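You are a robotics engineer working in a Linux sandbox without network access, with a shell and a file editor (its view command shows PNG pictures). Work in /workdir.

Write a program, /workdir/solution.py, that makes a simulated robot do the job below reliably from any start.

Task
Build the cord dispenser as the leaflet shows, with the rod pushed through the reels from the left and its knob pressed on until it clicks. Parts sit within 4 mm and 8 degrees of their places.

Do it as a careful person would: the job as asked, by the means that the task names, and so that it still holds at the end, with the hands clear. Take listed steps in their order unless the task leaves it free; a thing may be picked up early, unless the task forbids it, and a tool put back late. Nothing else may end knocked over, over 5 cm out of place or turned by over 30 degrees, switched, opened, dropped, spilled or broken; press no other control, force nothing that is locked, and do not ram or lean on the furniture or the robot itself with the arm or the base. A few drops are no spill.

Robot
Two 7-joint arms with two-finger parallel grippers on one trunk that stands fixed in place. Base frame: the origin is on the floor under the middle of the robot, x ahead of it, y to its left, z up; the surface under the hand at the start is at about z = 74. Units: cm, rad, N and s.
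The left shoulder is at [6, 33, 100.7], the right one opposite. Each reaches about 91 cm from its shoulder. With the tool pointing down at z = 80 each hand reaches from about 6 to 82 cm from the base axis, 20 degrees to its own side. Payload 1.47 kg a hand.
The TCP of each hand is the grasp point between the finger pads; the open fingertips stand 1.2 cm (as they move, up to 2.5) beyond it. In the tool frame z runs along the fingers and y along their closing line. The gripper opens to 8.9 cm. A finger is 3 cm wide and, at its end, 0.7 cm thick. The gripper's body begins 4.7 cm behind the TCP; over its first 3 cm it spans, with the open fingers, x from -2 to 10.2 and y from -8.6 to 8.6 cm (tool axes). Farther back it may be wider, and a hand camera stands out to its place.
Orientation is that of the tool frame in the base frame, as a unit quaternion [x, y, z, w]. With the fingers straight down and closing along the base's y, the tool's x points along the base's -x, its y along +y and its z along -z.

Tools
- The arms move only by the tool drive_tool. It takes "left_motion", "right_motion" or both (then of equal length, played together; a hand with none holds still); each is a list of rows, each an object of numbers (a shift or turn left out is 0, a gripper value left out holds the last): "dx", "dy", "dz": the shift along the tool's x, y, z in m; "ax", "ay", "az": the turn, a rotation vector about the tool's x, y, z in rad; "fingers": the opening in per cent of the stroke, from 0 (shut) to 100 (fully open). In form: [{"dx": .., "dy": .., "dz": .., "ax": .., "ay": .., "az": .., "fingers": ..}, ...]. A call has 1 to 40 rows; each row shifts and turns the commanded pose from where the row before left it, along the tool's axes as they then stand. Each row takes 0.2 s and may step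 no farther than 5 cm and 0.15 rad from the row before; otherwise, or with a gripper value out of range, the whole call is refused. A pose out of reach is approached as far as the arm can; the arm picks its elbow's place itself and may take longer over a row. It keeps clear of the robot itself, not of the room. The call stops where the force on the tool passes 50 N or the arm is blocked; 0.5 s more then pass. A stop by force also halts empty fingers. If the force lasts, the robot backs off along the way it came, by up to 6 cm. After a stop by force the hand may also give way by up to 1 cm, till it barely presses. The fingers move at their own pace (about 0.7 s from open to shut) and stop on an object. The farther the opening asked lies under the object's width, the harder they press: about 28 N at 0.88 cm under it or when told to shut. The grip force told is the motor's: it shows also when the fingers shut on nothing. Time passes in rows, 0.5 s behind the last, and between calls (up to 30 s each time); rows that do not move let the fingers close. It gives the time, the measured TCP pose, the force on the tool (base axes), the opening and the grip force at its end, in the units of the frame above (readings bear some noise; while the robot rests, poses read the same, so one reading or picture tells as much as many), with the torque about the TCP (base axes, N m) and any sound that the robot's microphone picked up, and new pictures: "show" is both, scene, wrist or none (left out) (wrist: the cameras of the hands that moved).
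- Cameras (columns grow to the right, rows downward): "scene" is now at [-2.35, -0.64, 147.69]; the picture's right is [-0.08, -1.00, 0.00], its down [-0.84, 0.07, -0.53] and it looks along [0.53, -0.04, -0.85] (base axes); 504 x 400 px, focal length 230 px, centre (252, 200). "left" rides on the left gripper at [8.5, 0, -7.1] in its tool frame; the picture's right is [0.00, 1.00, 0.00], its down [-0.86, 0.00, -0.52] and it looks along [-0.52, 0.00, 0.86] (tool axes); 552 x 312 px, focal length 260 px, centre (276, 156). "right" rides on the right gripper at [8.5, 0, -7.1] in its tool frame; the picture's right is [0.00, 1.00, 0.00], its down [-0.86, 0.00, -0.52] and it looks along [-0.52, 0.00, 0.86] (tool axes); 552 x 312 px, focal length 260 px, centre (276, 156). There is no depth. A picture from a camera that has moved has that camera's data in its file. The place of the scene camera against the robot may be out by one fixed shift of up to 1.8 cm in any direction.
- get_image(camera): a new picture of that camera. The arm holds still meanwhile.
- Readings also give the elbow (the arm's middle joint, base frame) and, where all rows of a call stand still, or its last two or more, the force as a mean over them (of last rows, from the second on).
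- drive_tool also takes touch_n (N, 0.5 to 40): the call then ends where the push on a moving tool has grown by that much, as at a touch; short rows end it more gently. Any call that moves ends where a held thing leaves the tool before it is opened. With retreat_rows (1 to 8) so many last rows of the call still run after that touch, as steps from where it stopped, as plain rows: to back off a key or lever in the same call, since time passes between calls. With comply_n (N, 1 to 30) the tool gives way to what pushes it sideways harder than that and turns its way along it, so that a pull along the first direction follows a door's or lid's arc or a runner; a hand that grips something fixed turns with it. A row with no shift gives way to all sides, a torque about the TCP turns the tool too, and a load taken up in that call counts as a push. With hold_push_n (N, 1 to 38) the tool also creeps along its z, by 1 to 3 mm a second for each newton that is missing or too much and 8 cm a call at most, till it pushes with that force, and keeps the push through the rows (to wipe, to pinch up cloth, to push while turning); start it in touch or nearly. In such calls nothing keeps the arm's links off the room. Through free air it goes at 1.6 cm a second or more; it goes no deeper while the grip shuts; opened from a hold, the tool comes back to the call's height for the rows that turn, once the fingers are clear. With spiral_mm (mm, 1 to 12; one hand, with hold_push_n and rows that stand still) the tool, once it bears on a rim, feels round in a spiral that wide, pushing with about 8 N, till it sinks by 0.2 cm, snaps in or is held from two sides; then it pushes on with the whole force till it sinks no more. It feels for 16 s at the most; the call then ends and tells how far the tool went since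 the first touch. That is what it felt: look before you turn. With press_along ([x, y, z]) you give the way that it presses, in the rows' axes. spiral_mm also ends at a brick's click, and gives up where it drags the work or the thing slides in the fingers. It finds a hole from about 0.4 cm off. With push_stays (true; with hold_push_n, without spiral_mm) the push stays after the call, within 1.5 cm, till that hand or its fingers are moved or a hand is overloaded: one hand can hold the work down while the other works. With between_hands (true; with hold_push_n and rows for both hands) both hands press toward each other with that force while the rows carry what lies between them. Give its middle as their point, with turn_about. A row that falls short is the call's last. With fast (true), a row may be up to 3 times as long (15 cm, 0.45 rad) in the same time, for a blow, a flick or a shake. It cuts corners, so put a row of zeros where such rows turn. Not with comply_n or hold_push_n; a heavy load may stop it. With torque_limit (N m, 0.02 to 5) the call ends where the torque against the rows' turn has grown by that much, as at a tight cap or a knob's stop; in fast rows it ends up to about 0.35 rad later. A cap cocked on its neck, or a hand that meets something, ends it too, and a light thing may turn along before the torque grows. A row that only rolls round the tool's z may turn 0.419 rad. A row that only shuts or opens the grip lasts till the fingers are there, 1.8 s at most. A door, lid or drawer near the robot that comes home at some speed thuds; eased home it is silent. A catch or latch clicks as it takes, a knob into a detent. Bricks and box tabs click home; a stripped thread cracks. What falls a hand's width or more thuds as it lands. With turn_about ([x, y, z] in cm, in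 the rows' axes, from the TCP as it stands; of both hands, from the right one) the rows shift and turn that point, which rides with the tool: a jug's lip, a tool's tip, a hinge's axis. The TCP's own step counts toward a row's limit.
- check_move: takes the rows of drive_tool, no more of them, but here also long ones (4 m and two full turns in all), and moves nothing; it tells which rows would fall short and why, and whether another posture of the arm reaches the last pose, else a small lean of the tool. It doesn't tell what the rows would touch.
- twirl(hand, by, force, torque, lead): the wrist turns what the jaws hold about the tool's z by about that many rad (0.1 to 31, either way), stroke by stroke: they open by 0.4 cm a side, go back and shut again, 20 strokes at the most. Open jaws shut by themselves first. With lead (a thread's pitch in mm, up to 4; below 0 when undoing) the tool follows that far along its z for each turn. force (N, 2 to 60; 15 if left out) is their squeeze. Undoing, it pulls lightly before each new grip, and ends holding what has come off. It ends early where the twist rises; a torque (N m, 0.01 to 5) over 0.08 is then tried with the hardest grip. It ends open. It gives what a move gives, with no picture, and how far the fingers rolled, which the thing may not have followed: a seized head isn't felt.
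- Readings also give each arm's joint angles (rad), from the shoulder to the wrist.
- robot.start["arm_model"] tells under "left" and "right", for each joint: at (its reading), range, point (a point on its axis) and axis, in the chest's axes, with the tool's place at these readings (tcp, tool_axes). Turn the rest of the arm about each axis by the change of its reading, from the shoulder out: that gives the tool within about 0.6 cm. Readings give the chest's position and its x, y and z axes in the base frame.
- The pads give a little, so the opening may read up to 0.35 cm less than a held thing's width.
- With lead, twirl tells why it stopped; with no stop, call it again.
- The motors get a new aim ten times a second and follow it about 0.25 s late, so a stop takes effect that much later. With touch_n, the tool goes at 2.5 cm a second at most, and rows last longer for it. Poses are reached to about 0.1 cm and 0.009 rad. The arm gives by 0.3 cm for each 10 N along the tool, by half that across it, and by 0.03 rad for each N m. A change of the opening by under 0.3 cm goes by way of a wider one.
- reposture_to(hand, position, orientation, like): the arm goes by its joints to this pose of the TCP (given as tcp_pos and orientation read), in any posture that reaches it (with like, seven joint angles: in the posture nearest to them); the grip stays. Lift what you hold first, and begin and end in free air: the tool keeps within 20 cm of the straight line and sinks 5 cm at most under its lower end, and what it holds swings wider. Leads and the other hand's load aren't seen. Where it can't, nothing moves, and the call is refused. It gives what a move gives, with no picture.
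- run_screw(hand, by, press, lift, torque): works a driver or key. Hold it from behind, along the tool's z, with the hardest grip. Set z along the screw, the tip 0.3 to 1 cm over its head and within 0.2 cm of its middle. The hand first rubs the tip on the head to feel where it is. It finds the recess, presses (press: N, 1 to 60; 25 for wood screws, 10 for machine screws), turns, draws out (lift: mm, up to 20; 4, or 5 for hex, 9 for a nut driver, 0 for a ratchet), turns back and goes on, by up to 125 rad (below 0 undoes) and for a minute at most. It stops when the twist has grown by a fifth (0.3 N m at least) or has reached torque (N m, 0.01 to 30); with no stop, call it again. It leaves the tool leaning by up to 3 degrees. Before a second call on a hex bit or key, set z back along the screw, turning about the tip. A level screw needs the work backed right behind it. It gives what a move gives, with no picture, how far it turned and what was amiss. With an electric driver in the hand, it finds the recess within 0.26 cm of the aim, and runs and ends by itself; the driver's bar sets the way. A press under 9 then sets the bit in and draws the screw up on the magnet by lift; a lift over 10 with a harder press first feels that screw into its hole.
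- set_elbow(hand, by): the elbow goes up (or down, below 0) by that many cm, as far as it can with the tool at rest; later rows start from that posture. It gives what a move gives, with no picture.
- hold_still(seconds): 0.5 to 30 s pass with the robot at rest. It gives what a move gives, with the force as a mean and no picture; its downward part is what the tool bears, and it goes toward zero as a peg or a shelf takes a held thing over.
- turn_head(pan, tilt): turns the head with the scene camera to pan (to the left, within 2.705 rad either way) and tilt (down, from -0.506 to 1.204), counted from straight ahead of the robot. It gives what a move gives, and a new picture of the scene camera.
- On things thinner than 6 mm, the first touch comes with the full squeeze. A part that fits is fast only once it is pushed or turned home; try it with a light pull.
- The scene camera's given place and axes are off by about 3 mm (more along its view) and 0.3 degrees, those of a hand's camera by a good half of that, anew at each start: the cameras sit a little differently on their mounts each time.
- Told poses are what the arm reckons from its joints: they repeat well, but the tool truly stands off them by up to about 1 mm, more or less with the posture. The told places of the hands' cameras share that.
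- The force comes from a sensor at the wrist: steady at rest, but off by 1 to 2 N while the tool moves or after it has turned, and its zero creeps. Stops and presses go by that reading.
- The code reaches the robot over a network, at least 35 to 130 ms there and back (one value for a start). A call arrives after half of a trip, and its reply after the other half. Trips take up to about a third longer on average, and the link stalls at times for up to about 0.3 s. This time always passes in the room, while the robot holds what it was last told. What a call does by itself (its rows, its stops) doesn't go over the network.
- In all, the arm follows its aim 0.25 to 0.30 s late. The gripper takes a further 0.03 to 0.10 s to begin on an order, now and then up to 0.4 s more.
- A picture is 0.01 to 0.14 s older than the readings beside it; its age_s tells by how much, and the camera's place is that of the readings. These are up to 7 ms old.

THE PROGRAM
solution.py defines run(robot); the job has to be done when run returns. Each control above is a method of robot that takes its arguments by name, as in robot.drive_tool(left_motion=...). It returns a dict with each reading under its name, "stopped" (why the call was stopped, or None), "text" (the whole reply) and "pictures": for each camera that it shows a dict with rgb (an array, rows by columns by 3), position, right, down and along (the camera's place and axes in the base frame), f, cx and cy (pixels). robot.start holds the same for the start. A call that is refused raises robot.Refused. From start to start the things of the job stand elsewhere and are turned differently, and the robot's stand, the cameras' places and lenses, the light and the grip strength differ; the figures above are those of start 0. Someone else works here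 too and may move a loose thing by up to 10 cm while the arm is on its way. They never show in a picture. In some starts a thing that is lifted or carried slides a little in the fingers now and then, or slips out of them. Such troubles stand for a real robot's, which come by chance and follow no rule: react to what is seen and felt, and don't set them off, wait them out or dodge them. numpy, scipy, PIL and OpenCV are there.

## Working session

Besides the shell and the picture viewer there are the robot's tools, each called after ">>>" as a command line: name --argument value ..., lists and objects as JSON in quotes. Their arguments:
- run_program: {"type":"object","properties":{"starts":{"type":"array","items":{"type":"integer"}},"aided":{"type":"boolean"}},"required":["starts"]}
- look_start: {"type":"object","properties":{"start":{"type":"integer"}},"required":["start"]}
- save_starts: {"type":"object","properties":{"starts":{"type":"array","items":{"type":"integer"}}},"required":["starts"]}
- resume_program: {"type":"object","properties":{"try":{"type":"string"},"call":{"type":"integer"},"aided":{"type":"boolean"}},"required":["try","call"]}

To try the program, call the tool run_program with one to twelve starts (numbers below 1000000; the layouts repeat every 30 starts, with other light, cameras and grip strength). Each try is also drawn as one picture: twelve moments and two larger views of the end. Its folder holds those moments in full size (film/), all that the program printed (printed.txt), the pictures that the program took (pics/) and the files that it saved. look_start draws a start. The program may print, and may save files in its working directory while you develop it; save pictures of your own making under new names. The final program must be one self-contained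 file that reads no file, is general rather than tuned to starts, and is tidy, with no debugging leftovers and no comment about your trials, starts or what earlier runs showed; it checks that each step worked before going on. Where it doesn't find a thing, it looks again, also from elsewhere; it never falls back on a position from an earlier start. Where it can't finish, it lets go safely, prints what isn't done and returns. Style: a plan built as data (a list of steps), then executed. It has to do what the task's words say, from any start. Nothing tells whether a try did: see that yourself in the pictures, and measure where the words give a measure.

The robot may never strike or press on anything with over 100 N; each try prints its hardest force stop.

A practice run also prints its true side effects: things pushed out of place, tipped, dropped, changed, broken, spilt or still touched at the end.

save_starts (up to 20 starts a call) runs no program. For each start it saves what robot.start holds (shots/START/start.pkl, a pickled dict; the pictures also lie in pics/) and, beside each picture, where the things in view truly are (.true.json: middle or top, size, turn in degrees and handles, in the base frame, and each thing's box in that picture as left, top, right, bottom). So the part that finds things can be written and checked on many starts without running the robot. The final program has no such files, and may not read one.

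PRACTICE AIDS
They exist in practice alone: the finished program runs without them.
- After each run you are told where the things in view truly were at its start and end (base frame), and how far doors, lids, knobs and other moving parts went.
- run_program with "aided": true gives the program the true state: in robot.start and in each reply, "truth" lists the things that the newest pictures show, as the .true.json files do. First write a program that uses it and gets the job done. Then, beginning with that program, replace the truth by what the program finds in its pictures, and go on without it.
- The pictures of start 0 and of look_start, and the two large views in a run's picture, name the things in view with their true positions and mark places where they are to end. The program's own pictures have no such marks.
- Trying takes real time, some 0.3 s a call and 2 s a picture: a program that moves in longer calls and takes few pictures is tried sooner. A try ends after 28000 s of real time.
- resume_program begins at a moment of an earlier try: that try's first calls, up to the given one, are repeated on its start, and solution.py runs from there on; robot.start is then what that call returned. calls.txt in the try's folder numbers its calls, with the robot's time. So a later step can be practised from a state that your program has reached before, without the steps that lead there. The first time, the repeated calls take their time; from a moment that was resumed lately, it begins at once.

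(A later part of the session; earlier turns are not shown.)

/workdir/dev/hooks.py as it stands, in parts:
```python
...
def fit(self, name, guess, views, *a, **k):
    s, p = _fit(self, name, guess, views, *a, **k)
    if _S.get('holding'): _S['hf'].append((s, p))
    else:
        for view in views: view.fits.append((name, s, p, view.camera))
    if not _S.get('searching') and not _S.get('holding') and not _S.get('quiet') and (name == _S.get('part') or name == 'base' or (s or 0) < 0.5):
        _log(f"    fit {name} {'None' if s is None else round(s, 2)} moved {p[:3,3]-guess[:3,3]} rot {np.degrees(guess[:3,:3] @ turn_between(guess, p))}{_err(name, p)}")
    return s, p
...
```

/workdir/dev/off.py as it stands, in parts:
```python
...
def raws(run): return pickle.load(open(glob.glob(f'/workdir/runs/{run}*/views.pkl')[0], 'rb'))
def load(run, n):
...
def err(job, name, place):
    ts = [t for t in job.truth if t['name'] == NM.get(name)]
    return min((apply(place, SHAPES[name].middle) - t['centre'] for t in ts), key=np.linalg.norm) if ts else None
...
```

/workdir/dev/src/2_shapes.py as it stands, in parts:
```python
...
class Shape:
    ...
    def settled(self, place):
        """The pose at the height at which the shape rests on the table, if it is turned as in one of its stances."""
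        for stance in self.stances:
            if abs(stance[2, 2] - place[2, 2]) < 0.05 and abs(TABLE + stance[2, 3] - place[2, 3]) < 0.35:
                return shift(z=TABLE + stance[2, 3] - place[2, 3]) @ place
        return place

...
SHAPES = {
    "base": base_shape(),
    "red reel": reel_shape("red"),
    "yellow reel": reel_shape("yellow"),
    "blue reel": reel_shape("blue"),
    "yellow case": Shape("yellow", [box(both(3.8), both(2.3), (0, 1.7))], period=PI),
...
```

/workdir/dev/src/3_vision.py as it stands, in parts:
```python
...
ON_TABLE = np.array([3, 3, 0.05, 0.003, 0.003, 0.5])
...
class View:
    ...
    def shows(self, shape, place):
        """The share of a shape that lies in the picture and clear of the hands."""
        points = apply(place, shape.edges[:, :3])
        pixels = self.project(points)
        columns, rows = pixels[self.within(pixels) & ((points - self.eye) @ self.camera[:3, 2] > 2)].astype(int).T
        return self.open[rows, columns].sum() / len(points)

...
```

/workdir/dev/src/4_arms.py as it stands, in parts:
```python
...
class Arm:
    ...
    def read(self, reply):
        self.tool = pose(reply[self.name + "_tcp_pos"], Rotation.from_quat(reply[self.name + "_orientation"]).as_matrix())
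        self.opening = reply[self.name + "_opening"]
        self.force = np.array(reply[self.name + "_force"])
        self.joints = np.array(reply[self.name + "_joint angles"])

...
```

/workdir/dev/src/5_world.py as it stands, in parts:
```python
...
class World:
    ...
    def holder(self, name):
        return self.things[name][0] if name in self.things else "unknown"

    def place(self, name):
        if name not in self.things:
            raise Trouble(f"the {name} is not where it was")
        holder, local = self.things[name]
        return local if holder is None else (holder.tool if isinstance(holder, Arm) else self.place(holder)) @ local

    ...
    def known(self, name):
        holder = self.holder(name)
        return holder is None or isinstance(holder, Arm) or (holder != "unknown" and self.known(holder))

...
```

```bash
cd /workdir; cat dev/src/8_job.py; cat dev/show.sh
```

```text
# ---------------------------------------------------------------- the job

ROD_ROOM = [box((-29, 0), both(3.5, AXLE_Y), (3.4, 12)), box((-20, 0), both(2, AXLE_Y), (2, 12))]
KNOB_ROOM = [box((0, 20), both(9, AXLE_Y), (3.4, 12)), box((0, 14), both(3, AXLE_Y), (2, 12))]
HEADROOM = box(both(16), both(9, AXLE_Y), (7, 16))
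GLEAM_NOISE = 0.015
PECKS = 0.35 * np.array([0 * Z, Z, -Z, Y, -Y, Z + Y, -Z - Y, Z - Y, Y - Z])


def upright_on_table(place):
    return shift(*place[:2, 3], TABLE) @ turn(Z, heading(place))


class Job(Hands):
    """The steps of the leaflet, each with a test of whether it is done."""

    def __init__(self, robot):
        super().__init__(robot)
        self.clicked = False

    def suits_base(self, place, margin):
        """Whether the base faces the robot at this pose, with room for the hands where they still have to go."""
        world = self.world
        strokes = [HEADROOM] + ROD_ROOM * (not self.is_seated("rod")) + KNOB_ROOM * (not self.knob_clicked())
        fixed = [(world.place(name), SHAPES[name].blocks) for name in world.load(None)
                 if name not in PARTS or (name == "comb" and not self.knob_clicked())]
        return (abs(wrap(heading(place) + PI / 2)) < 0.3 + 0.1 * (margin < 0) and place[1, 3] < world.wall - 33 - min(margin, 0)
                and separation([(place, SHAPES["base"].blocks[:3])], world.solids(["base"])) > margin
                and separation([(place, strokes)], fixed) > min(margin, 0.2))

    def base_spot(self):
        """The nearest place that suits the base."""
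        now = upright_on_table(self.world.place("base"))

        def cost(place):
            return (gap(place, now) + 0.5 * np.hypot(place[0, 3] - 47, place[1, 3])
                    + 12 * abs(wrap(heading(place) + PI / 2)))

        spots = [shift(now[0, 3] + x, now[1, 3] + y, TABLE) @ turn(Z, yaw - PI / 2)
                 for x in range(-8, 9, 2) for y in range(-12, 13, 2) for yaw in (0, -0.2, 0.2)]
        for margin, place in itertools.product((3.0, 1.5, 0.4), sorted(spots, key=cost)):
            if place[0, 3] > self.world.front + 5 and self.suits_base(place, margin):
                return place
        raise Trouble("there is no free place for the base")

    def base_ready(self):
        world = self.world
        if world.holder("base") is not None or world.place("base")[2, 2] < 0.998:
            return False
        return self.is_seated("comb") or self.suits_base(world.place("base"), -0.8 if world.load("base") else -0.1)

    def set_base(self):
        """Stands the base with its pins toward the robot and with room along its axle."""
        world = self.world
        self.find("base")
        if self.base_ready():
            return
        if world.holder("base") is None:
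            self.recover(put_down=True)
        arm = self.fetch("base", self.base_spot())
        self.travel(arm, shift(z=3) @ self.base_spot() @ self.grip["base"].tool)
        view = self.look(arm)
        self.check_held(arm, "base", [view])
        world.observe(view)
        goal = self.base_spot() @ inverse(world.things["base"][1])
        self.travel(arm, shift(z=2.5) @ goal)
        self.body.drive(arm, [shift(z=-0.6) @ goal], step=0.3, touch_n=4)
        self.let_go(arm, "base", None, 2)
        world.put("base", upright_on_table(world.place("base")))
        if "base" not in world.observe(self.look(arm)):
            raise Trouble("the base is not seen standing on the table")

    def tool_for(self, name, offset):
        """The tool's pose that puts the held part at its seat, shifted by offset along the base's axes."""
        return self.world.place("base") @ pose(offset) @ PARTS[name].seat @ inverse(self.world.things[name][1])

    def offset(self, name):
        return (inverse(self.world.place("base")) @ self.world.place(name))[:3, 3] - PARTS[name].seat[:3, 3]

    def is_seated(self, name, slack=(0.45, 0.35, 0.35)):
        if self.world.holder(name) != "base":
            return False
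        local, seat = self.world.things[name][1], PARTS[name].seat
        return bool((np.abs(local[:3, 3] - seat[:3, 3]) < slack).all()) and angle(local, seat) < 0.25

    def vantage(self, arm, target, slant, working):
        """A pose from which a hand sees a point of the base from its own side, turned by slant to front or back.

        It keeps clear of the solids in working.
        """
        base = self.world.place("base")
        for (distance, height), swing in itertools.product(((24, 0.6), (27, 0.62), (30, 0.65), (34, 0.65)),
                                                           (slant, -slant, 0.6 * slant)):
            out = apply(turn(Z, heading(base) + PI / 2 + arm.side * (PI / 2 + swing)) @ turn(Y, -height), X)
            tool = frame(apply(base, target) + distance * out, -out, np.cross(out, Z)) @ inverse(arm.mount)
            hand = [(tool, hand_blocks(STROKE))]
            if separation(hand, working) > 3 and self.world.room(hand) > 2 and arm.solve(tool) is not None:
                return tool
        return None

    def watch(self, arm, name, offsets, slant):
        """Has the other hand watch the place where this one holds a part at these offsets from its seat."""
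        watcher = self.body.other(arm)
        working = [solid for offset in offsets for solid in self.loaded(arm, self.tool_for(name, offset))]
        tool = self.vantage(watcher, (PARTS[name].seat[0, 3], AXLE_Y, 5), slant, working)
        if tool is None:
            self.park(watcher)
        elif not alike(watcher.tool, tool, 3.5, 0.15):
            self.travel(watcher, tool, STROKE, firm=True)

    def base_views(self, arm):
        """Both hands' views. The base is measured in this hand's if that shows it, and sets the other camera right."""
        world, views = self.world, [self.look(arm), self.look(self.body.other(arm))]
        shown = [view.shows(SHAPES["base"], world.place("base")) for view in views]
        lead, second = views if shown[0] > min(0.35, shown[1]) else views[::-1]
        if not world.follow("base", lead, 0.2):
            if not world.follow("base", second, 0.2):
                world.forget("base")
                raise Trouble("the base is not where it was")
        elif second.shows(SHAPES["base"], world.place("base")) > 0.3:
            score, base = world.fit("base", world.place("base"), [second])
            if (score or 0) > PLAUSIBLE:
                second.camera = world.place("base") @ inverse(base) @ second.camera
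        return views

    def measure(self, arm, name):
        """Measures the held part against the base."""
        world, views = self.world, self.base_views(arm)
        self.check_held(arm, name, views)
        if name == "rod":
            place, axis = world.place(name), arm.tool[:3, 1]
            swing = gleam_swing(views[1], place, axis)
            swing *= swing ** 2 / (swing ** 2 + GLEAM_NOISE ** 2)
            world.put(name, pose(place[:3, 3]) @ turn(axis, swing) @ pose(axes=place[:3, :3]), arm)
            if angle(world.things[name][1], inverse(self.grip[name].tool)) > 0.13:
                self.way[name] = self.way[name]._replace(fitter=None)
                raise Trouble("the rod has turned in the fingers")

    def line_up(self, arm, name, stages, slant=0.3):
        """Brings the held part by sight through these offsets from its seat; the first lies above everything."""
        before = self.world.place("base")
        self.travel(arm, self.tool_for(name, stages[0]))
        self.watch(arm, name, stages + [0.4 * stages[-1]], slant)
        self.measure(arm, name)
        for goals in (stages[1:], stages[-1:], stages[-1:], []):
            if not alike(self.world.place("base"), before, 1.5, 0.1):
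                raise Trouble("the base has moved")
            if goals and not alike(arm.tool, self.tool_for(name, goals[-1]), 0.12, 0.015):
                for goal in goals:
                    self.descend(arm, self.tool_for(name, goal))
                self.measure(arm, name)

    def review(self, arm, name):
        """Measures a part that has been left in the base, and forgets it if it is not seen there."""
        world, views = self.world, self.base_views(arm)
        base, seat = world.place("base"), PARTS[name].seat
        guesses, spread = [world.place(name)], LOOSE * 0.2
        if name in ("rod", "knob"):
            guesses, spread = [base @ shift(x) @ seat for x in self.offset(name)[0] + np.arange(-3, 3.1, 0.6)], ON_AXLE
        fits = [world.fit(name, guess, views, spread, base[:3, :3]) for guess in guesses + [base @ seat]]
        score, place = max(((score or 0, place) for score, place in fits), key=first)
        world.put(name, place, "base")
        if score < 0.5 * (GONE + PLAUSIBLE):
            world.forget(name)
            raise Trouble(f"the {name} is not seen in the base")

    @contextlib.contextmanager
    def way_back(self, arm):
        """On trouble within, the hand first returns to where it is now."""
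        start = arm.aim
        try:
            yield
        except Trouble:
            self.body.drive(arm, [start], step=1.0)
            raise

    def get(self, name, done, base=UPRIGHT):
        """Finds a part and gives the arm that then holds it; None if it turns out to be where it should."""
        self.find(name)
        return None if done(name) else self.fetch(name, self.world.place("base") @ base)

    def lower_in(self, name, entry, guided, spread):
        """Lowers a part into its seat. It first meets the base at the height entry, and is guided from guided down."""
        if not (arm := self.get(name, self.is_seated)):
            return
        self.line_up(arm, name, [max(entry + 2.5, 7) * Z, (entry + 0.5) * Z])
        self.body.move(arm, self.tool_for(name, (entry + 0.4) * Z))
        self.body.drive(arm, [self.tool_for(name, -0.4 * Z)], step=0.25, touch_n=5)
        if self.offset(name)[2] > guided:
            self.body.drive(arm, [arm.aim], still=2, hold_push_n=8, spiral_mm=3, press_along=(-arm.tool[2, :3]).tolist())
            arm.aim = arm.tool
        if self.offset(name)[2] > guided:
            raise Trouble(f"the {name} does not go down")
        self.let_go(arm, name, "base", spread)
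        self.review(arm, name)

    def rod_started(self, name):
        """Whether the rod runs through the left hole and the first reel."""
        if self.world.holder(name) != "base":
            return False
        local = self.world.things[name][1]
        _, y, z = apply(local, (-WALL_X - local[0, 3]) * Z)
        return local[0, 2] > 0.98 and local[0, 3] + ROD_LENGTH > -3 and np.hypot(y - AXLE_Y, z - AXLE_Z) < 0.9

    def at_wall(self, out):
        """The pose at which the fingers stand either side of the hole in the right wall, that far from it."""
        return self.world.place("base") @ grips((WALL_X + 1.5 + out, AXLE_Y, RAIL_Z), -Z, Y, 3.0, [-1])[0].tool

    @contextlib.contextmanager
    def base_backed(self):
        """Within, the right hand keeps the base from sliding along its axle."""
        arm = self.body.right
        self.travel(arm, shift(z=5) @ self.at_wall(1), 3.0, firm=True)
        for out in (1, 0.05):
            self.descend(arm, self.at_wall(out))
        try:
            yield
        finally:
            self.leave_end(arm)

    def feed_rod(self, arm, out):
        """Pushes the held rod in until it stands out that far, and tells whether it got there.

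        Where the tip catches, it is drawn back and set a little aside: past the left hole, by leaning the rod.
        The base goes along with the hand that backs it, which gives way a little.
        """
        world, backer, hole = self.world, self.body.other(arm), shift(0.5 - WALL_X, AXLE_Y, AXLE_Z)
        base, backed_at, x = world.place("base"), backer.tool[:3, 3], self.offset("rod")[0]
        axle, home = base[:3, 0], shift(-x) @ inverse(base @ hole) @ arm.aim
        for aside in PECKS:
            depth = ROD_LENGTH + x
            course = world.place("base") @ hole @ (pose(aside) if depth < 2 else turn(np.cross(X, aside), 1 / max(depth, 7)))
            if aside.any():
                self.body.drive(arm, [pose(-axle) @ arm.aim, course @ shift(x - 1) @ home], step=0.5)
            self.body.drive(arm, [course @ shift(-out) @ home], step=0.4, still=1, touch_n=7)
            world.put("base", base @ shift((backer.tool[:3, 3] - backed_at) @ axle))
            x = self.offset("rod")[0]
            if x > min(-out, 0) - 0.8:
                world.put("rod", world.place("base") @ shift(x) @ PARTS["rod"].seat, arm)
                return True
        return False

    def start_rod(self, name):
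        """Feeds the rod through the left wall and the first reels, as far as the fingers on its shaft allow."""
        if not (arm := self.get(name, self.rod_started, shift(-8))):
            return
        outside = -(ROD_LENGTH + 1.5) * X
        self.line_up(arm, name, [outside + 5 * Z, outside, -(ROD_LENGTH + 0.6) * X], 1.1)
        self.body.move(arm, self.tool_for(name, -(ROD_LENGTH + 0.5) * X))
        fingers = apply(inverse(self.world.things[name][1]), (-1.5, 0, fingertip(1.0)))[2]
        with self.base_backed(), self.way_back(arm):
            for out in (13.5, fingers + 0.7):
                if not self.feed_rod(arm, out):
                    raise Trouble("the rod does not go in")
                before = self.world.place("base")
                self.base_views(arm)
                if not alike(self.world.place("base"), before, 1, 0.1):
                    raise Trouble("the base has moved")
        self.let_go(arm, name, "base", 1.5)

    def check_rod(self):
        """Measures from above its head how far the rod is in."""
        self.travel(self.body.left, shift(z=5) @ self.world.place("rod") @ BY_HEAD.tool, wide(BY_HEAD))
        self.review(self.body.left, "rod")

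    def push_rod(self, name):
        """Takes the rod by its head and pushes it home."""
        arm = self.body.left
        self.recover(put_down=True)
        self.check_rod()
        if self.is_seated(name) or not self.rod_started(name):
            return
        with self.base_backed():
            self.descend(arm, self.world.place(name) @ BY_HEAD.tool)
            self.close_on(arm, name, BY_HEAD, wide(BY_HEAD))
            try:
                self.feed_rod(arm, -1.0)
            finally:
                self.let_go(arm, name, "base", 1.5)
        self.check_rod()

    def at_end(self, side, out):
        """The pose at which shut fingers touch the rod's head (side -1) or its knob (1), that much short of home."""
        tips = (side * (WALL_X + KNOB_LENGTH + 1.5 + out), AXLE_Y, AXLE_Z - 1.2)
        return self.world.place("base") @ grips(tips, -Z, Y, 0, [-side])[0].tool

    def back_rod(self):
        """Sets the left hand's shut fingers against the rod's head."""
        arm = self.body.left
        self.travel(arm, shift(z=5) @ self.at_end(-1, 1.2), 0, firm=True)
        self.descend(arm, self.at_end(-1, 1.2))
        self.body.drive(arm, [self.at_end(-1, 0)], step=0.3, touch_n=10)

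    def leave_end(self, arm):
        aside = pose(-1.2 * arm.side * self.world.place("base")[:3, 0]) @ arm.aim
        self.body.move(arm, aside, shift(z=HOVER) @ aside)

    def press(self, arm, tool_at):
        """Presses the knob on in short steps until it clicks or the push gets hard."""
        heard, axle = len(self.body.sounds), self.world.place("base")[:3, 0]
        for out in (0.5, 0.1, -0.2, -0.5, -0.8, -1.1, -1.4):
            reply = self.body.drive(arm, [tool_at(out)], step=0.2, still=1, touch_n=20)
            self.clicked |= any("snap" in sound or "click" in sound for sound in self.body.sounds[heard:])
            if self.clicked or reply["stopped"] or arm.force @ axle > 24:
                return

    def knob_started(self, name="knob"):
        return self.is_seated(name, (1.0, 0.4, 0.4))

    def knob_clicked(self, name="knob"):
        return self.clicked and self.knob_started(name)

    def start_knob(self, name):
        """Puts the knob on the rod's tip and presses it on, while the left hand backs the rod's head."""
        self.check_rod()
        if not self.is_seated("rod") or not (arm := self.get(name, self.knob_started)):
            return
        self.clicked = False
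        self.line_up(arm, name, [4 * X + 5 * Z, 4 * X, 2.4 * X], 1.1)
        with self.way_back(arm):
            self.back_rod()
            self.body.move(arm, self.tool_for(name, 2.0 * X))
            self.body.drive(arm, [self.tool_for(name, 0.7 * X)], step=0.2, still=1, touch_n=6)
            if self.offset(name)[0] > 1.1 or arm.force @ self.world.place("base")[:3, 0] > 5:
                raise Trouble("the knob does not go on the rod")
        try:
            self.press(arm, lambda out: self.tool_for(name, out * X))
        finally:
            self.let_go(arm, name, "base", 1.5)
        self.leave_end(self.body.left)
        self.review(arm, name)

    def click_knob(self, name):
        """Presses on the knob's end with shut fingers, against the left hand."""
        arm = self.body.right
        self.travel(arm, shift(z=5) @ self.at_end(1, 2), 0)
        self.back_rod()
        self.descend(arm, self.at_end(1, 2))
        self.press(arm, lambda out: self.at_end(1, out))
        for hand in (arm, self.body.left):
            self.leave_end(hand)
        self.body.set_fingers(arm, STROKE)
        self.review(arm, name)

    def hands_clear(self):
        return all(arm.tool[2, 3] > TABLE + 20 and not self.world.load(arm) for arm in self.body.arms)

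    def clear_hands(self):
        self.recover(put_down=True)
        for arm in self.body.arms:
            self.park(arm)


Step = collections.namedtuple("Step", "outcome done action part details", defaults=((), ()))

PLAN = [
    Step("table looked over", Job.is_surveyed, Job.survey),
    Step("base standing with its pins toward the robot", Job.base_ready, Job.set_base),
    Step("first divider in its slot", Job.is_seated, Job.lower_in, ("first divider",), (1.8, 1.1, 1.2)),
    Step("second divider in its slot", Job.is_seated, Job.lower_in, ("second divider",), (1.8, 1.1, 1.2)),
    Step("red reel in the left bay", Job.is_seated, Job.lower_in, ("red reel",), (4.4, 2.6, 1.2)),
    Step("yellow reel in the middle bay", Job.is_seated, Job.lower_in, ("yellow reel",), (3.5, 2.6, 1.2)),
    Step("blue reel in the right bay", Job.is_seated, Job.lower_in, ("blue reel",), (4.4, 2.6, 1.2)),
    Step("rod started from the left", Job.rod_started, Job.start_rod, ("rod",)),
    Step("rod pushed through the reels", Job.is_seated, Job.push_rod, ("rod",)),
    Step("knob on the rod", Job.knob_started, Job.start_knob, ("knob",)),
    Step("knob pressed on until it clicks", Job.knob_clicked, Job.click_knob, ("knob",)),
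    Step("comb on its pins", Job.is_seated, Job.lower_in, ("comb",), (1.6, 0.9, 0.7)),
    Step("hands clear", Job.hands_clear, Job.clear_hands),
]
PATIENCE = 9


def run(robot):
    """Always works on the first step of the plan that is not done, so that it goes back where something came undone."""
    job, tries = Job(robot), collections.Counter()

    def undone():
        return [step for step in PLAN if not step.done(job, *step.part)]

    while (steps := undone()) and tries[steps[0]] < PATIENCE:
        step = steps[0]
        tries[step] += 1
        try:
            step.action(job, *step.part, *step.details)
        except (Trouble, ValueError) as trouble:
            print(f"Trouble on the way to '{step.outcome}': {trouble}.")
            with contextlib.suppress(Trouble, ValueError):
                job.recover(put_down=tries[step] % 3 == 0)
    if undone():
        with contextlib.suppress(Trouble, ValueError):
            job.clear_hands()
        print("Not done:", "; ".join(step.outcome for step in undone()))
#!/bin/bash
# show.sh RUN [from-regex] [lines]: the dev log without routine lines
f=$(ls -d /workdir/runs/$1*|head -1)/dev.log
sed -n "/${2:-===}/,\$p" $f | grep -v "^  view\|^> \(fetch\|choose\|watch\|let_go\|line_up\|check_seated\)\|case\|fit rest\|fit base" | sed 's/ q3=.* q7=[-0-9.]*//; s/drive //; s/  */ /g; s/\[ /[/g; s/ \]/]/g' | awk '/^#/ && !/touch|STOP|heard|hold_|repos/ {next} {print}' | cut -c1-${W:-190} | head -${3:-60}
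```

```bash
cd /workdir; export OMP_NUM_THREADS=1 OPENBLAS_NUM_THREADS=1; cat dev/hooks.py; cat > /tmp/t.py <<'E'
exec(open('/workdir/dev/off.py').read())
for n in (52,53,54,55,56,57,58,59):
    job,v,arm=load('027_start33',n); w=job.world
    if not w.known('base'): print(n,'unknown'); continue
    p0=w.place('base'); print(n,arm.name,'shows',round(v.shows(SHAPES['base'],p0),2),'err0',err(job,'base',p0), list(w.load('base')))
    for sp,re in ((ON_TABLE,(5,3,2,1.5)),(ON_TABLE*(0.1,0.1,1,1,1,0.1),(5,3,2,1.5)),(ON_TABLE*(0.05,0.05,1,1,1,0.05),(3,2,1.5)),(ON_TABLE,(2,1.5)),(ON_TABLE,())):
        s,p=w.fit('base',p0,[v],sp,reaches=re); print('   ',sp[0],re,s and round(s,2),err(job,'base',p))
E
python /tmp/t.py
```

```text
# ======================= development hooks
import time, pickle, sys, traceback
np.set_printoptions(precision=2, suppress=True, linewidth=200)
_LOG = open('dev.log', 'w'); _S = dict(n=0, job=None, truth={}, t=0, pic=0, views=[], calls=[], raw=[])
_NM = {'base': 'dispenser base', 'red reel': 'red cord reel', 'yellow reel': 'yellow cord reel', 'blue reel': 'blue cord reel', 'comb': 'cord comb',
       'rest': 'parts rest', 'knob': 'rod knob', 'rod': 'reel rod', 'first divider': 'divider', 'second divider': 'divider',
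       'yellow case': 'yellow sample case', 'green case': 'green sample case'}
def _log(*a):
    print(*a, file=_LOG, flush=True)
def _err(name, place):
    ts = [t for t in _S['truth'] if t['name'] == _NM.get(name)]
    if not ts: return ''
    m = apply(place, SHAPES[name].middle); e = min((m - t['centre'] for t in ts), key=np.linalg.norm)
    return f' err{e}'
_call = Body.call
def call(self, control, **k):
    t0 = time.time(); r = _call(self, control, **k); _S['n'] += 1
    if r.get('pictures') and 'truth' in r: _S['truth'] = r['truth']
    h = k.get('hand') or k.get('camera') or ('left' if 'left_motion' in k else 'right')
    rows = k.get(h + '_motion', [])
    opts = {a: b for a, b in k.items() if 'motion' not in a and a not in ('position', 'orientation', 'like', 'hand')}
    if h == 'scene': h = 'left'
    arm = self.left if h == 'left' else self.right
    _log(f"#{_S['N']} t{r['time_s']:.1f} {control[:5]} {h[0]} n{len(rows)} {opts} p{arm.tool[:3,3]} F{arm.force} o{arm.opening} g{r[h+'_grasp_force']} q3={arm.joints[2]:.2f} q7={arm.joints[6]:.2f}",
         'STOP ' + r['stopped'][:(600 if 'spiral_mm' in k else 90)].replace('stopped in ', '').replace('the force on the tool changed by as much as was', 'touch') if r['stopped'] else '', {a: b for a, b in r.items() if 'went' in a or 'mean' in a and h in a} if 'hold_push_n' in k or k.get('touch_n', 0) > 9 else '', [l for l in r['text'].split('\n') if any(w in l for w in ('sound', 'click', 'thud', 'heard'))] or '')
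    _S['calls'].append((control, opts, {a: b for a, b in r.items() if a != 'pictures'}))
    return r
Body.call = call
_fit = World.fit
def fit(self, name, guess, views, *a, **k):
    s, p = _fit(self, name, guess, views, *a, **k)
    if _S.get('holding'): _S['hf'].append((s, p))
    else:
        for view in views: view.fits.append((name, s, p, view.camera))
    if not _S.get('searching') and not _S.get('holding') and not _S.get('quiet') and (name == _S.get('part') or name == 'base' or (s or 0) < 0.5):
        _log(f"    fit {name} {'None' if s is None else round(s, 2)} moved {p[:3,3]-guess[:3,3]} rot {np.degrees(guess[:3,:3] @ turn_between(guess, p))}{_err(name, p)}")
    return s, p
World.fit = fit
_search = World.search
def search(self, name, view, *a, **k):
    _S['searching'] = True; r = _search(self, name, view, *a, **k); _S['searching'] = False
    if r[0] > 0.4: _log(f"    search {name} {r[0]:.2f} at {r[1][:3,3]}{_err(name, r[1])}")
    return r
World.search = search
def _flush():
    for n, v in _S['views']:
        im = cv2.resize(v.rgb, None, fx=2, fy=2, interpolation=cv2.INTER_CUBIC); best = {}
        for name, s, p, cam in v.fits:
            if (s or 0) >= best.get(name, (-1,))[0]: best[name] = (s or 0, v.camera @ inverse(cam) @ p)
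        for name, (s, p) in best.items():
            rows = visible_edges(SHAPES[name], p, v, [(q, SHAPES[o].blocks) for o, (t, q) in best.items() if o != name and t > 0.45])
            for x, y in (v.project(apply(p, rows[:, :3])) + 0.5) * 2: im[int(y) - 1:int(y) + 1, int(x) - 1:int(x) + 1] = (0, 255, 0) if s > 0.45 else (255, 0, 255)
        im = np.ascontiguousarray(im[::-1, ::-1]); cv2.putText(im, str(n), (5, 25), 0, 0.9, (255, 0, 0), 2)
        cv2.imwrite(f'ov_{n:03d}.jpg', im[..., ::-1], [cv2.IMWRITE_JPEG_QUALITY, 88])
    _S['views'] = []
_view = World.view
def view(self, arm, picture):
    v = _view(self, arm, picture); v.fits = []; _S['pic'] += 1; _S['views'].append((_S['pic'], v)); _log(f"  view {_S['pic']} {arm.name}")
    _S['raw'].append(dict(n=_S['pic'], arm=arm.name, picture=dict(picture), mount=arm.mount, arms={a.name: (a.tool, a.opening) for a in self.body.arms}, truth=_S['truth'], wall=self.wall,
                          grip={k: tuple(g) for k, g in _S['job'].grip.items()},
                          things={k: (h.name if isinstance(h, Arm) else h, l) for k, (h, l) in self.things.items()}))
    if len(_S['views']) > 3:
        keep = _S['views'][-2:]; _S['views'] = _S['views'][:-2]; _flush(); _S['views'] = keep
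    return v
World.view = view
_held = Hands.check_held
def check_held(self, arm, name, views):
    before = self.world.things[name][1]; _S['holding'] = True; _S['hf'] = fits = []
    try: _held(self, arm, name, views)
    finally:
        _S['holding'] = False; now = self.world.things[name][1]; place = self.world.place(name); m = SHAPES[name].middle
        s = [f[0] or 0 for f in fits if alike(f[1], place, 1e-6, 1e-6)] or [f[0] or 0 for f in fits[:1]]
        for view in views: view.fits = [f for f in view.fits if f[0] != name] + [(name, (s or [0])[0], place, view.camera)]
        nom = inverse(self.grip[name].tool)
        _log(f"    held{len(views)} {name} {np.round(s[:1], 2)} first {(fits[0][0] or 0) if fits else -1:.2f} n{len(fits)} moved {apply(now, m) - apply(before, m)} nominal+ {apply(now, m) - apply(nom, m)} rot {np.degrees(nom[:3,:3] @ turn_between(nom, now))}{_err(name, place)}")
Hands.check_held = check_held
_offset = Job.offset
def offset(self, name):
    o = _offset(self, name); seat = self.world.place('base') @ PARTS[name].seat
    _log(f"    offset {name} {o} rot {np.degrees(PARTS[name].seat[:3,:3] @ turn_between(seat, self.world.place(name)))}"); return o
Job.offset = offset
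def _trace(cls, fn):
    f = getattr(cls, fn)
    def g(self, *a, **k):
        t0 = time.process_time(); _log(f"> {fn}", *[x for x in a if isinstance(x, str)])
        if fn == 'fetch': _S['part'] = a[0]
        try: r = f(self, *a, **k)
        finally: pass
        if fn == 'choose_way': _log(f"  way {r.picker.name}->{r.fitter and r.fitter.name} z{(self.world.place(a[0]) @ r.likeness @ r.pick.tool)[:3,2]} w{r.pick.width} o{r.opening:.1f} cpu {time.process_time()-t0:.1f}")
        return r
    setattr(cls, fn, g)
for _fn in ('fetch', 'choose_way', 'pick', 'pass_on', 'let_go', 'recover', 'put_down'): _trace(Hands, _fn)
for _fn in ('line_up', 'review', 'watch'): _trace(Job, _fn)
_trace(Scout, 'hunt')
def _quiet(cls, fn, report):
    f = getattr(cls, fn)
    def g(self, *a, **k):
        was = _S.get('quiet'); _S['quiet'] = True; _S['best'] = {}
        try: r = f(self, *a, **k)
        finally: _S['quiet'] = was
        report(self, r, *a); return r
    setattr(cls, fn, g)
def _rep_nearby(w, r, name, view):
    if name == _S.get('part') or name == 'base' or (r[0] or 0) < 0.5:
        _log(f"    fit {name} {'None' if r[0] is None else round(r[0], 2)} moved {r[1][:3,3]-w.place(name)[:3,3]}{_err(name, r[1])}")
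_quiet(World, 'nearby', _rep_nearby)
_review = Job.review
def review(self, arm, name):
    views = Job.base_views
    def bv(self, arm):
        r = views(self, arm); _S['quiet'] = True; _S['rv'] = r; return r
    Job.base_views = bv; _S['rv'] = []
    try: _review(self, arm, name)
    finally:
        Job.base_views = views; _S['quiet'] = False
        sc = sorted([round(f[1] or 0, 2) for v in _S['rv'][:1] for f in v.fits if f[0] == name], reverse=True)[:3]
        if self.world.known(name): _log(f"    reviewed {name} {sc} off {_offset(self, name)}{_err(name, self.world.place(name))}")
        else: _log(f"    reviewed {name} {sc} gone")
Job.review = review
_locate = World.locate
def locate(self, name, views, hints):
    t0 = time.process_time(); _S['searching'] = True; s, p = _locate(self, name, views, hints); _S['searching'] = False
    for v in views: v.fits = [f for f in v.fits if f[0] != name] + ([(name, s, p, v.camera)] if p is not None else [])
    _log(f"    locate {name} {s:.2f}", '' if p is None else f"at {apply(p, SHAPES[name].middle)} up {p[2,:3]}{_err(name, p)}", f"cpu {time.process_time()-t0:.1f}"); return s, p
World.locate = locate
_cw = Hands.choose_way
_init = Job.__init__
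def init(self, robot):
    _S['job'] = self; _init(self, robot)
Job.__init__ = init
def _snap():
    j = _S['job']; w = j.world
    return dict(things={k: (h.name if isinstance(h, Arm) else h, l) for k, (h, l) in w.things.items()}, wall=w.wall, fallen=set(w.fallen), last_seen=dict(w.last_seen),
                grip={k: tuple(g) for k, g in j.grip.items()}, arms={a.name: (a.aim, a.mount) for a in j.body.arms}, start=_S['start'], step=_S.get('step'),
                front=w.front, clicked=j.clicked, missed=list(j.missed), way={k: [x.name if isinstance(x, Arm) else tuple(x) if isinstance(x, Grip) else x for x in v] for k, v in j.way.items()})
class _Robot:
    def __init__(self, robot): self._r = robot; self.start = robot.start; self.Refused = robot.Refused
    def __getattr__(self, name):
        f = getattr(self._r, name)
        def g(**k):
            _S['snaps'][_S['N']] = _snap(); _S['N'] += 1; r = f(**k)
            if r.get('pictures') and 'truth' in r: _S['truth'] = r['truth']
            return r
        return g
def _stepper(i, step):
    def action(job, *a):
        _S['step'] = i; _log(f"=== step {i} {step.outcome} (after call {_S['N']})")
        try: return step.action(job, *a)
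        except Trouble as e: _log(f"!!! {e}"); raise
        except ValueError as e: _log("!!! " + traceback.format_exc()); raise
    return step._replace(action=action)
PLAN = [_stepper(i, step) for i, step in enumerate(PLAN)]
RESUME = globals().get('RESUME')
_run = run
def run(robot):
    global PLAN
    t0 = time.time(); _S['truth'] = robot.start.get('truth', []); _S['N'] = 0; _S['snaps'] = {}; robot = _Robot(robot)
    _S['start'] = {k: v for k, v in robot.start.items() if k not in ('pictures', 'truth')}
    if RESUME:
        snap = RESUME['snap']; robot.start = {**snap['start'], **robot.start}; _S['start'] = snap['start']; _S['N'] = RESUME['call']
        PLAN = PLAN[:RESUME.get('stop')]
        def restore(self, robot):
            _S['job'] = self; _init(self, robot); arms = {a.name: a for a in self.body.arms}; w = self.world
            w.things = {k: (arms.get(h, h), np.array(l)) for k, (h, l) in snap['things'].items()}; w.wall, w.fallen, w.last_seen = snap['wall'], snap['fallen'], snap['last_seen']
            self.grip = {k: Grip(*g) for k, g in snap['grip'].items()}
            for a in self.body.arms: a.aim, a.mount = snap['arms'][a.name]
            self.surveyed, w.front, self.clicked, self.missed = True, snap.get('front', 36), snap.get('clicked', False), snap.get('missed', [])
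            self.way = {k: Way(*[arms[x] if isinstance(x, str) else Grip(*x) if isinstance(x, tuple) else x for x in v]) for k, v in snap.get('way', {}).items()}
            if RESUME.get('first'): exec(RESUME['first'], globals(), dict(self=self, job=self))
        Job.__init__ = restore
    try: _run(robot)
    except Exception: _log(traceback.format_exc()); raise
    finally:
        _S['snaps'][_S['N']] = _snap()
        _flush(); pickle.dump(_S['raw'], open('views.pkl', 'wb')); pickle.dump(_S['calls'], open('calls.pkl', 'wb')); pickle.dump(_S['snaps'], open('snaps.pkl', 'wb'))
        print('calls', _S['N'], 'views', _S['pic'], 'real', round(time.time() - t0), 'cpu', round(time.process_time()))
_gleam = gleam_swing
def gleam_swing(*a):
    s = _gleam(*a); _log(f"    gleam {np.degrees(s):.1f}", [t.get('tilt') for t in _S['truth'] if t['name'] == 'reel rod']); return s
52 left shows 0.68 err0 [ 0.05 -0.    0.16] ['first divider', 'second divider', 'yellow reel', 'red reel']
    3.0 (5, 3, 2, 1.5) 0.78 [ 0.05 -0.    0.19]
    0.30000000000000004 (5, 3, 2, 1.5) 0.77 [ 0.05 -0.    0.19]
    0.15000000000000002 (3, 2, 1.5) 0.75 [0.05 0.02 0.19]
    3.0 (2, 1.5) 0.78 [0.05 0.01 0.19]
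    3.0 () 0.77 [ 0.05 -0.    0.16]
53 right shows 0.98 err0 [ 0.05 -0.    0.16] ['first divider', 'second divider', 'yellow reel', 'red reel']
    3.0 (5, 3, 2, 1.5) 0.65 [0.09 0.11 0.13]
    0.30000000000000004 (5, 3, 2, 1.5) 0.65 [0.09 0.11 0.13]
    0.15000000000000002 (3, 2, 1.5) 0.65 [0.09 0.1  0.14]
    3.0 (2, 1.5) 0.65 [0.09 0.11 0.13]
    3.0 () 0.62 [ 0.05 -0.    0.16]
54 left shows 0.66 err0 [ 0.04 -0.    0.14] ['first divider', 'second divider', 'yellow reel', 'red reel']
    3.0 (5, 3, 2, 1.5) 0.64 [ 0.06 -0.3   0.16]
    0.30000000000000004 (5, 3, 2, 1.5) 0.63 [ 0.06 -0.14  0.15]
    0.15000000000000002 (3, 2, 1.5) 0.76 [ 0.06 -0.04  0.16]
    3.0 (2, 1.5) 0.61 [ 0.06 -0.15  0.16]
    3.0 () 0.78 [ 0.04 -0.    0.14]
55 right shows 0.95 err0 [ 0.04 -0.    0.14] ['first divider', 'second divider', 'yellow reel', 'red reel']
    3.0 (5, 3, 2, 1.5) 0.54 [0.09 0.12 0.11]
    0.30000000000000004 (5, 3, 2, 1.5) 0.54 [0.09 0.12 0.11]
    0.15000000000000002 (3, 2, 1.5) 0.54 [0.09 0.11 0.12]
    3.0 (2, 1.5) 0.54 [0.09 0.12 0.11]
    3.0 () 0.48 [ 0.04 -0.    0.14]
56 left shows 0.65 err0 [ 0.05 -1.25  0.13] ['first divider', 'second divider', 'yellow reel', 'red reel']
    3.0 (5, 3, 2, 1.5) 0.51 [ 0.07 -1.84  0.15]
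    0.30000000000000004 (5, 3, 2, 1.5) 0.48 [ 0.07 -1.32  0.16]
    0.15000000000000002 (3, 2, 1.5) 0.48 [ 0.07 -1.26  0.15]
    3.0 (2, 1.5) 0.5 [ 0.07 -1.47  0.15]
    3.0 () 0.48 [ 0.05 -1.25  0.13]
57 right shows 0.94 err0 [ 0.05 -1.25  0.13] ['first divider', 'second divider', 'yellow reel', 'red reel']
    3.0 (5, 3, 2, 1.5) 0.38 [ 0.09 -0.89  0.12]
    0.30000000000000004 (5, 3, 2, 1.5) 0.38 [ 0.09 -0.9   0.12]
    0.15000000000000002 (3, 2, 1.5) 0.38 [ 0.09 -0.93  0.14]
    3.0 (2, 1.5) 0.29 [ 0.09 -1.22  0.12]
    3.0 () 0.28 [ 0.05 -1.25  0.13]
58 left shows 0.68 err0 [ 0.06 -2.45  0.13] ['first divider', 'second divider', 'yellow reel', 'red reel']
    3.0 (5, 3, 2, 1.5) 0.37 [ 0.07 -2.88  0.13]
    0.30000000000000004 (5, 3, 2, 1.5) 0.38 [ 0.07 -2.79  0.13]
    0.15000000000000002 (3, 2, 1.5) 0.38 [ 0.07 -2.52  0.13]
    3.0 (2, 1.5) 0.37 [ 0.07 -2.68  0.14]
    3.0 () 0.37 [ 0.06 -2.45  0.13]
59 right shows 0.96 err0 [ 0.06 -2.45  0.13] ['first divider', 'second divider', 'yellow reel', 'red reel']
    3.0 (5, 3, 2, 1.5) 0.24 [ 0.1  -2.25  0.12]
    0.30000000000000004 (5, 3, 2, 1.5) 0.24 [ 0.1  -2.32  0.13]
    0.15000000000000002 (3, 2, 1.5) 0.24 [ 0.1  -2.44  0.12]
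    3.0 (2, 1.5) 0.24 [ 0.09 -2.44  0.12]
    3.0 () 0.23 [ 0.06 -2.45  0.13]
```

```bash
cd /workdir; export OMP_NUM_THREADS=1 OPENBLAS_NUM_THREADS=1; cat > /tmp/t.py <<'E'
exec(open('/workdir/dev/off.py').read())
import os
runs=[os.path.basename(d) for d in sorted(glob.glob('/workdir/runs/02[67]_*'))][int(sys.argv[1])::2]
out=[]
for run in runs:
    for n in range(8,len(raws(run))+1):
        job,v,arm=load(run,n); w=job.world
        if w.holder('base') is not None or not w.load('base'): continue
        p0=SHAPES['base'].settled(w.place('base'))
        e0=err(job,'base',p0)
        if e0 is None or np.linalg.norm(e0[:2])>0.5 or v.shows(SHAPES['base'],p0)<0.35: continue
        R=p0[:3,:3]
        a=w.fit('base',p0,[v]); b=w.fit('base',p0,[v],ON_TABLE*(0.05,0.05,1,1,1,0.05),reaches=(3,2,1.5))
        if a[0] is None or b[0] is None: continue
        out.append((run,n,arm.name,list(w.load(arm)),e0@R,a[0],err(job,'base',a[1])@R,b[0],err(job,'base',b[1])@R))
    raws.cache_clear()
pickle.dump(out,open(f'/tmp/nb{sys.argv[1]}.pkl','wb'))
E
time (python /tmp/t.py 0 & python /tmp/t.py 1; wait)
cat > /tmp/t2.py <<'E'
import pickle, numpy as np
np.set_printoptions(precision=2, suppress=True, linewidth=200)
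o=pickle.load(open('/tmp/nb0.pkl','rb'))+pickle.load(open('/tmp/nb1.pkl','rb'))
print(len(o))
for r in o:
    if np.linalg.norm((r[6]-r[8])[:2])>0.1: print(r[0],r[1],r[2],r[3],'e0',r[4],'loose',round(r[5],2),r[6],'tight',round(r[7],2),r[8])
E
python /tmp/t2.py
```

```text
1307
026_start22 11 left [] e0 [0.31 0.34 0.07] loose 0.46 [0.11 0.06 0.07] tight 0.41 [0.08 0.21 0.09]
026_start22 47 right ['blue reel'] e0 [0.06 0.01 0.07] loose 0.71 [-0.24  0.13 -0.01] tight 0.68 [-0.11  0.07  0.04]
026_start22 53 right [] e0 [0.08 0.01 0.07] loose 0.53 [-0.13  0.14  0.02] tight 0.49 [-0.1   0.03  0.04]
026_start24 56 left [] e0 [-0.03  0.02  0.08] loose 0.72 [ 0.26 -0.06  0.01] tight 0.7 [ 0.13 -0.02  0.05]
026_start24 59 right [] e0 [ 0.26 -0.06  0.08] loose 0.77 [-0.12  0.14  0.11] tight 0.5 [0.07 0.12 0.12]
026_start24 66 left [] e0 [-0.14  0.1   0.07] loose 0.72 [0.19 0.04 0.03] tight 0.74 [0.07 0.05 0.07]
026_start26 117 right [] e0 [0.26 0.14 0.08] loose 0.53 [-0.14  0.05  0.07] tight 0.41 [0.27 0.14 0.11]
026_start28 49 right ['blue reel'] e0 [0.   0.05 0.08] loose 0.6 [-0.25 -0.13  0.07] tight 0.59 [-0.11 -0.09  0.1 ]
026_start28 74 right [] e0 [0.05 0.03 0.08] loose 0.39 [-0.26  0.11  0.07] tight 0.37 [-0.05  0.04  0.1 ]
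027_start28 29 right ['red reel'] e0 [0.03 0.01 0.08] loose 0.71 [-0.22 -0.19  0.03] tight 0.71 [-0.11 -0.13  0.07]
027_start28 40 right ['yellow reel'] e0 [ 0.02 -0.01  0.07] loose 0.64 [-0.3  -0.13  0.04] tight 0.63 [-0.19 -0.1   0.07]
027_start31 19 left [] e0 [-0.    0.12  0.08] loose 0.78 [0.21 0.02 0.06] tight 0.79 [0.06 0.01 0.09]
027_start31 22 right [] e0 [0.21 0.02 0.07] loose 0.68 [-0.15  0.06  0.09] tight 0.38 [0.15 0.05 0.09]
027_start31 64 left [] e0 [-0.03  0.08  0.07] loose 0.75 [0.2  0.02 0.04] tight 0.72 [0.08 0.02 0.06]
027_start31 90 right [] e0 [0.25 0.02 0.08] loose 0.7 [ 0.   -0.02  0.07] tight 0.64 [ 0.17 -0.01  0.13]
027_start31 99 left [] e0 [-0.22  0.4   0.08] loose 0.72 [0.07 0.06 0.08] tight 0.45 [-0.03  0.34  0.13]
027_start33 12 right [] e0 [0.37 0.21 0.07] loose 0.57 [-0.15  0.12  0.07] tight 0.48 [0.31 0.11 0.08]
027_start33 54 left ['blue reel'] e0 [0.   0.04 0.08] loose 0.57 [1.25 0.06 0.14] tight 0.72 [0.07 0.06 0.15]
027_start45 25 right ['red reel'] e0 [ 0.05 -0.05  0.07] loose 0.54 [-0.51  0.08  0.03] tight 0.52 [-0.19  0.1   0.09]
027_start45 40 right [] e0 [ 0.05 -0.06  0.07] loose 0.78 [-0.21  0.09  0.07] tight 0.74 [-0.14  0.01  0.14]
027_start45 42 right [] e0 [ 0.04 -0.07  0.07] loose 0.75 [-0.2   0.1   0.08] tight 0.71 [-0.13 -0.01  0.15]
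027_start45 44 right [] e0 [ 0.04 -0.04  0.07] loose 0.75 [-0.19  0.1   0.07] tight 0.72 [-0.13  0.    0.14]
027_start45 46 right [] e0 [ 0.04 -0.04  0.07] loose 0.66 [-0.2   0.1   0.08] tight 0.62 [-0.14  0.02  0.13]
027_start47 16 right [] e0 [ 0.08 -0.    0.07] loose 0.75 [-0.23  0.12  0.08] tight 0.74 [-0.15  0.06  0.13]
027_start47 27 right ['red reel'] e0 [0.07 0.02 0.07] loose 0.78 [-0.35  0.11  0.12] tight 0.74 [-0.13  0.12  0.16]
027_start47 75 right [] e0 [ 0.11 -0.03  0.07] loose 0.77 [-0.18  0.02  0.11] tight 0.4 [ 0.19 -0.04  0.1 ]
027_start47 78 right ['knob'] e0 [ 0.12 -0.06  0.07] loose 0.75 [-0.22  0.02  0.11] tight 0.52 [-0.    0.01  0.07]
026_start23 54 left ['blue reel'] e0 [0.07 0.02 0.07] loose 0.52 [0.24 0.02 0.06] tight 0.6 [0.14 0.02 0.06]
026_start25 54 left ['blue reel'] e0 [0.04 0.03 0.08] loose 0.47 [0.47 0.04 0.15] tight 0.67 [0.05 0.03 0.15]
026_start25 90 left [] e0 [ 0.49 -0.02  0.07] loose 0.54 [0.22 0.04 0.06] tight 0.37 [0.49 0.04 0.11]
026_start25 91 right [] e0 [ 0.49 -0.02  0.07] loose 0.51 [ 0.08 -0.01  0.08] tight 0.36 [0.52 0.01 0.08]
026_start27 25 left [] e0 [0.39 0.03 0.07] loose 0.67 [ 0.07 -0.    0.1 ] tight 0.59 [ 0.23  0.02 -0.01]
026_start27 26 right [] e0 [0.39 0.03 0.07] loose 0.51 [0.14 0.04 0.13] tight 0.45 [0.31 0.05 0.1 ]
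026_start27 58 left ['blue reel'] e0 [0.02 0.06 0.08] loose 0.57 [0.16 0.07 0.1 ] tight 0.64 [-0.01  0.05  0.1 ]
026_start29 13 left [] e0 [0.37 0.17 0.08] loose 0.49 [-0.06  0.05  0.07] tight 0.43 [0.27 0.06 0.08]
026_start29 14 right [] e0 [0.37 0.17 0.08] loose 0.59 [-0.15  0.03  0.05] tight 0.58 [0.35 0.04 0.1 ]
026_start29 27 right ['red reel'] e0 [-0.09  0.11  0.08] loose 0.71 [-0.44 -0.14  0.07] tight 0.71 [-0.28 -0.09  0.11]
026_start29 38 right ['yellow reel'] e0 [-0.11  0.11  0.08] loose 0.71 [-0.38 -0.14  0.09] tight 0.72 [-0.24 -0.1   0.13]
026_start29 49 right ['blue reel'] e0 [-0.13  0.11  0.08] loose 0.68 [-0.32 -0.19  0.09] tight 0.67 [-0.23 -0.15  0.12]
026_start29 76 right [] e0 [-0.07  0.11  0.08] loose 0.61 [-0.12 -0.14  0.08] tight 0.41 [-0.1   0.01  0.1 ]
027_start30 27 right ['red reel'] e0 [-0.   -0.03  0.07] loose 0.79 [-0.26  0.02  0.08] tight 0.78 [-0.17 -0.    0.1 ]
027_start32 31 right ['red reel'] e0 [ 0.04 -0.12  0.07] loose 0.67 [-0.4  -0.1   0.06] tight 0.66 [-0.27 -0.08  0.09]
027_start32 42 right ['yellow reel'] e0 [ 0.03 -0.1   0.07] loose 0.61 [-0.41 -0.12  0.05] tight 0.61 [-0.25 -0.07  0.09]
027_start35 23 left [] e0 [0.01 0.01 0.07] loose 0.75 [ 0.12  0.03 -0.03] tight 0.78 [0.01 0.01 0.06]
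027_start35 27 right ['red reel'] e0 [0.12 0.03 0.07] loose 0.71 [-0.29  0.03  0.07] tight 0.68 [-0.16  0.03  0.09]
027_start35 36 left [] e0 [0.05 0.02 0.07] loose 0.58 [-0.14 -0.07  0.1 ] tight 0.52 [-0.04  0.01  0.15]
027_start42 29 right ['red reel'] e0 [ 0.13 -0.08  0.07] loose 0.66 [-0.38 -0.21  0.07] tight 0.65 [-0.14 -0.1   0.13]
027_start42 60 left ['blue reel'] e0 [ 0.1  -0.03  0.08] loose 0.57 [0.32 0.   0.03] tight 0.65 [ 0.09 -0.01  0.06]
027_start46 18 right [] e0 [ 0.38 -0.1   0.07] loose 0.62 [-0.02  0.19  0.04] tight 0.61 [0.07 0.13 0.09]
027_start58 54 left ['blue reel'] e0 [ 0.07 -0.01  0.08] loose 0.56 [-0.15 -0.05  0.07] tight 0.68 [ 0.17 -0.04  0.06]
027_start58 56 left ['blue reel'] e0 [-0.15 -0.05  0.07] loose 0.54 [-0.42 -0.02  0.06] tight 0.62 [-0.15 -0.02  0.06]
027_start58 59 right [] e0 [ 0.32 -0.    0.08] loose 0.76 [-0.14 -0.01  0.06] tight 0.39 [ 0.38 -0.01  0.07]
027_start58 72 left [] e0 [-0.19 -0.    0.07] loose 0.6 [0.18 0.11 0.06] tight 0.6 [0.07 0.08 0.1 ]
real	1m58.087s
user	3m30.736s
sys	0m1.456s
```

```bash
cd /workdir; for d in runs/02[467]_*; do echo "$(basename $d): $(awk '/^=== step/{s=$3} /spiral_mm/{printf "spiral@%s ", s} /^!!!/{printf "[%s:%s] ", s, substr($0,5,40)}' $d/dev.log)"; done
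```

```text
024_start13: spiral@2 spiral@11 
024_start14: [4:the left hand did not get through (stopp] 
024_start18: 
024_start19: [1:a part slipped out of the fingers] 
024_start20: 
024_start21: 
026_start22: spiral@2 
026_start23: 
026_start24: spiral@11 
026_start25: spiral@11 
026_start26: spiral@3 [11:a part slipped out of the fingers] [11:a part slipped out of the fingers] [11:the comb is not between the fingers] spiral@11 
026_start27: spiral@3 
026_start28: spiral@2 [9:the right hand met something on its way] [9:the right hand met something on its way] [9:the right hand met something on its way] [9:the right hand met something on its way] [9:the right hand met something on its way] [9:the right hand met something on its way] [9:the right hand met something on its way] [9:the right hand met something on its way] [9:the right hand met something on its way] 
026_start29: spiral@2 spiral@3 [9:a part slipped out of the fingers] 
027_start28: spiral@2 [7:the rod has turned in the fingers] [7:the rod could not be brought into the ri] [7:the rod could not be brought into the ri] [7:the rod could not be brought into the ri] [7:the rod could not be brought into the ri] [7:the rod could not be brought into the ri] [7:the rod could not be brought into the ri] [7:the rod could not be brought into the ri] [7:the rod could not be brought into the ri] 
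027_start30: [11:the right hand met something on its way] 
027_start31: spiral@11 
027_start32: [11:the comb is not between the fingers] 
027_start33: spiral@2 spiral@3 [6:the base has moved] [6:the base has moved] 
027_start35: spiral@2 
027_start38: 
027_start42: spiral@3 
027_start45: spiral@3 [9:the knob is not between the fingers] spiral@11 
027_start46: spiral@2 spiral@3 
027_start47: 
027_start58: [9:there is no way to take hold of the knob] [9:there is no way to take hold of the knob] [9:there is no way to take hold of the knob] [9:there is no way to take hold of the knob] [9:there is no way to take hold of the knob] [9:there is no way to take hold of the knob] [9:there is no way to take hold of the knob] [9:there is no way to take hold of the knob] [9:there is no way to take hold of the knob] 
```

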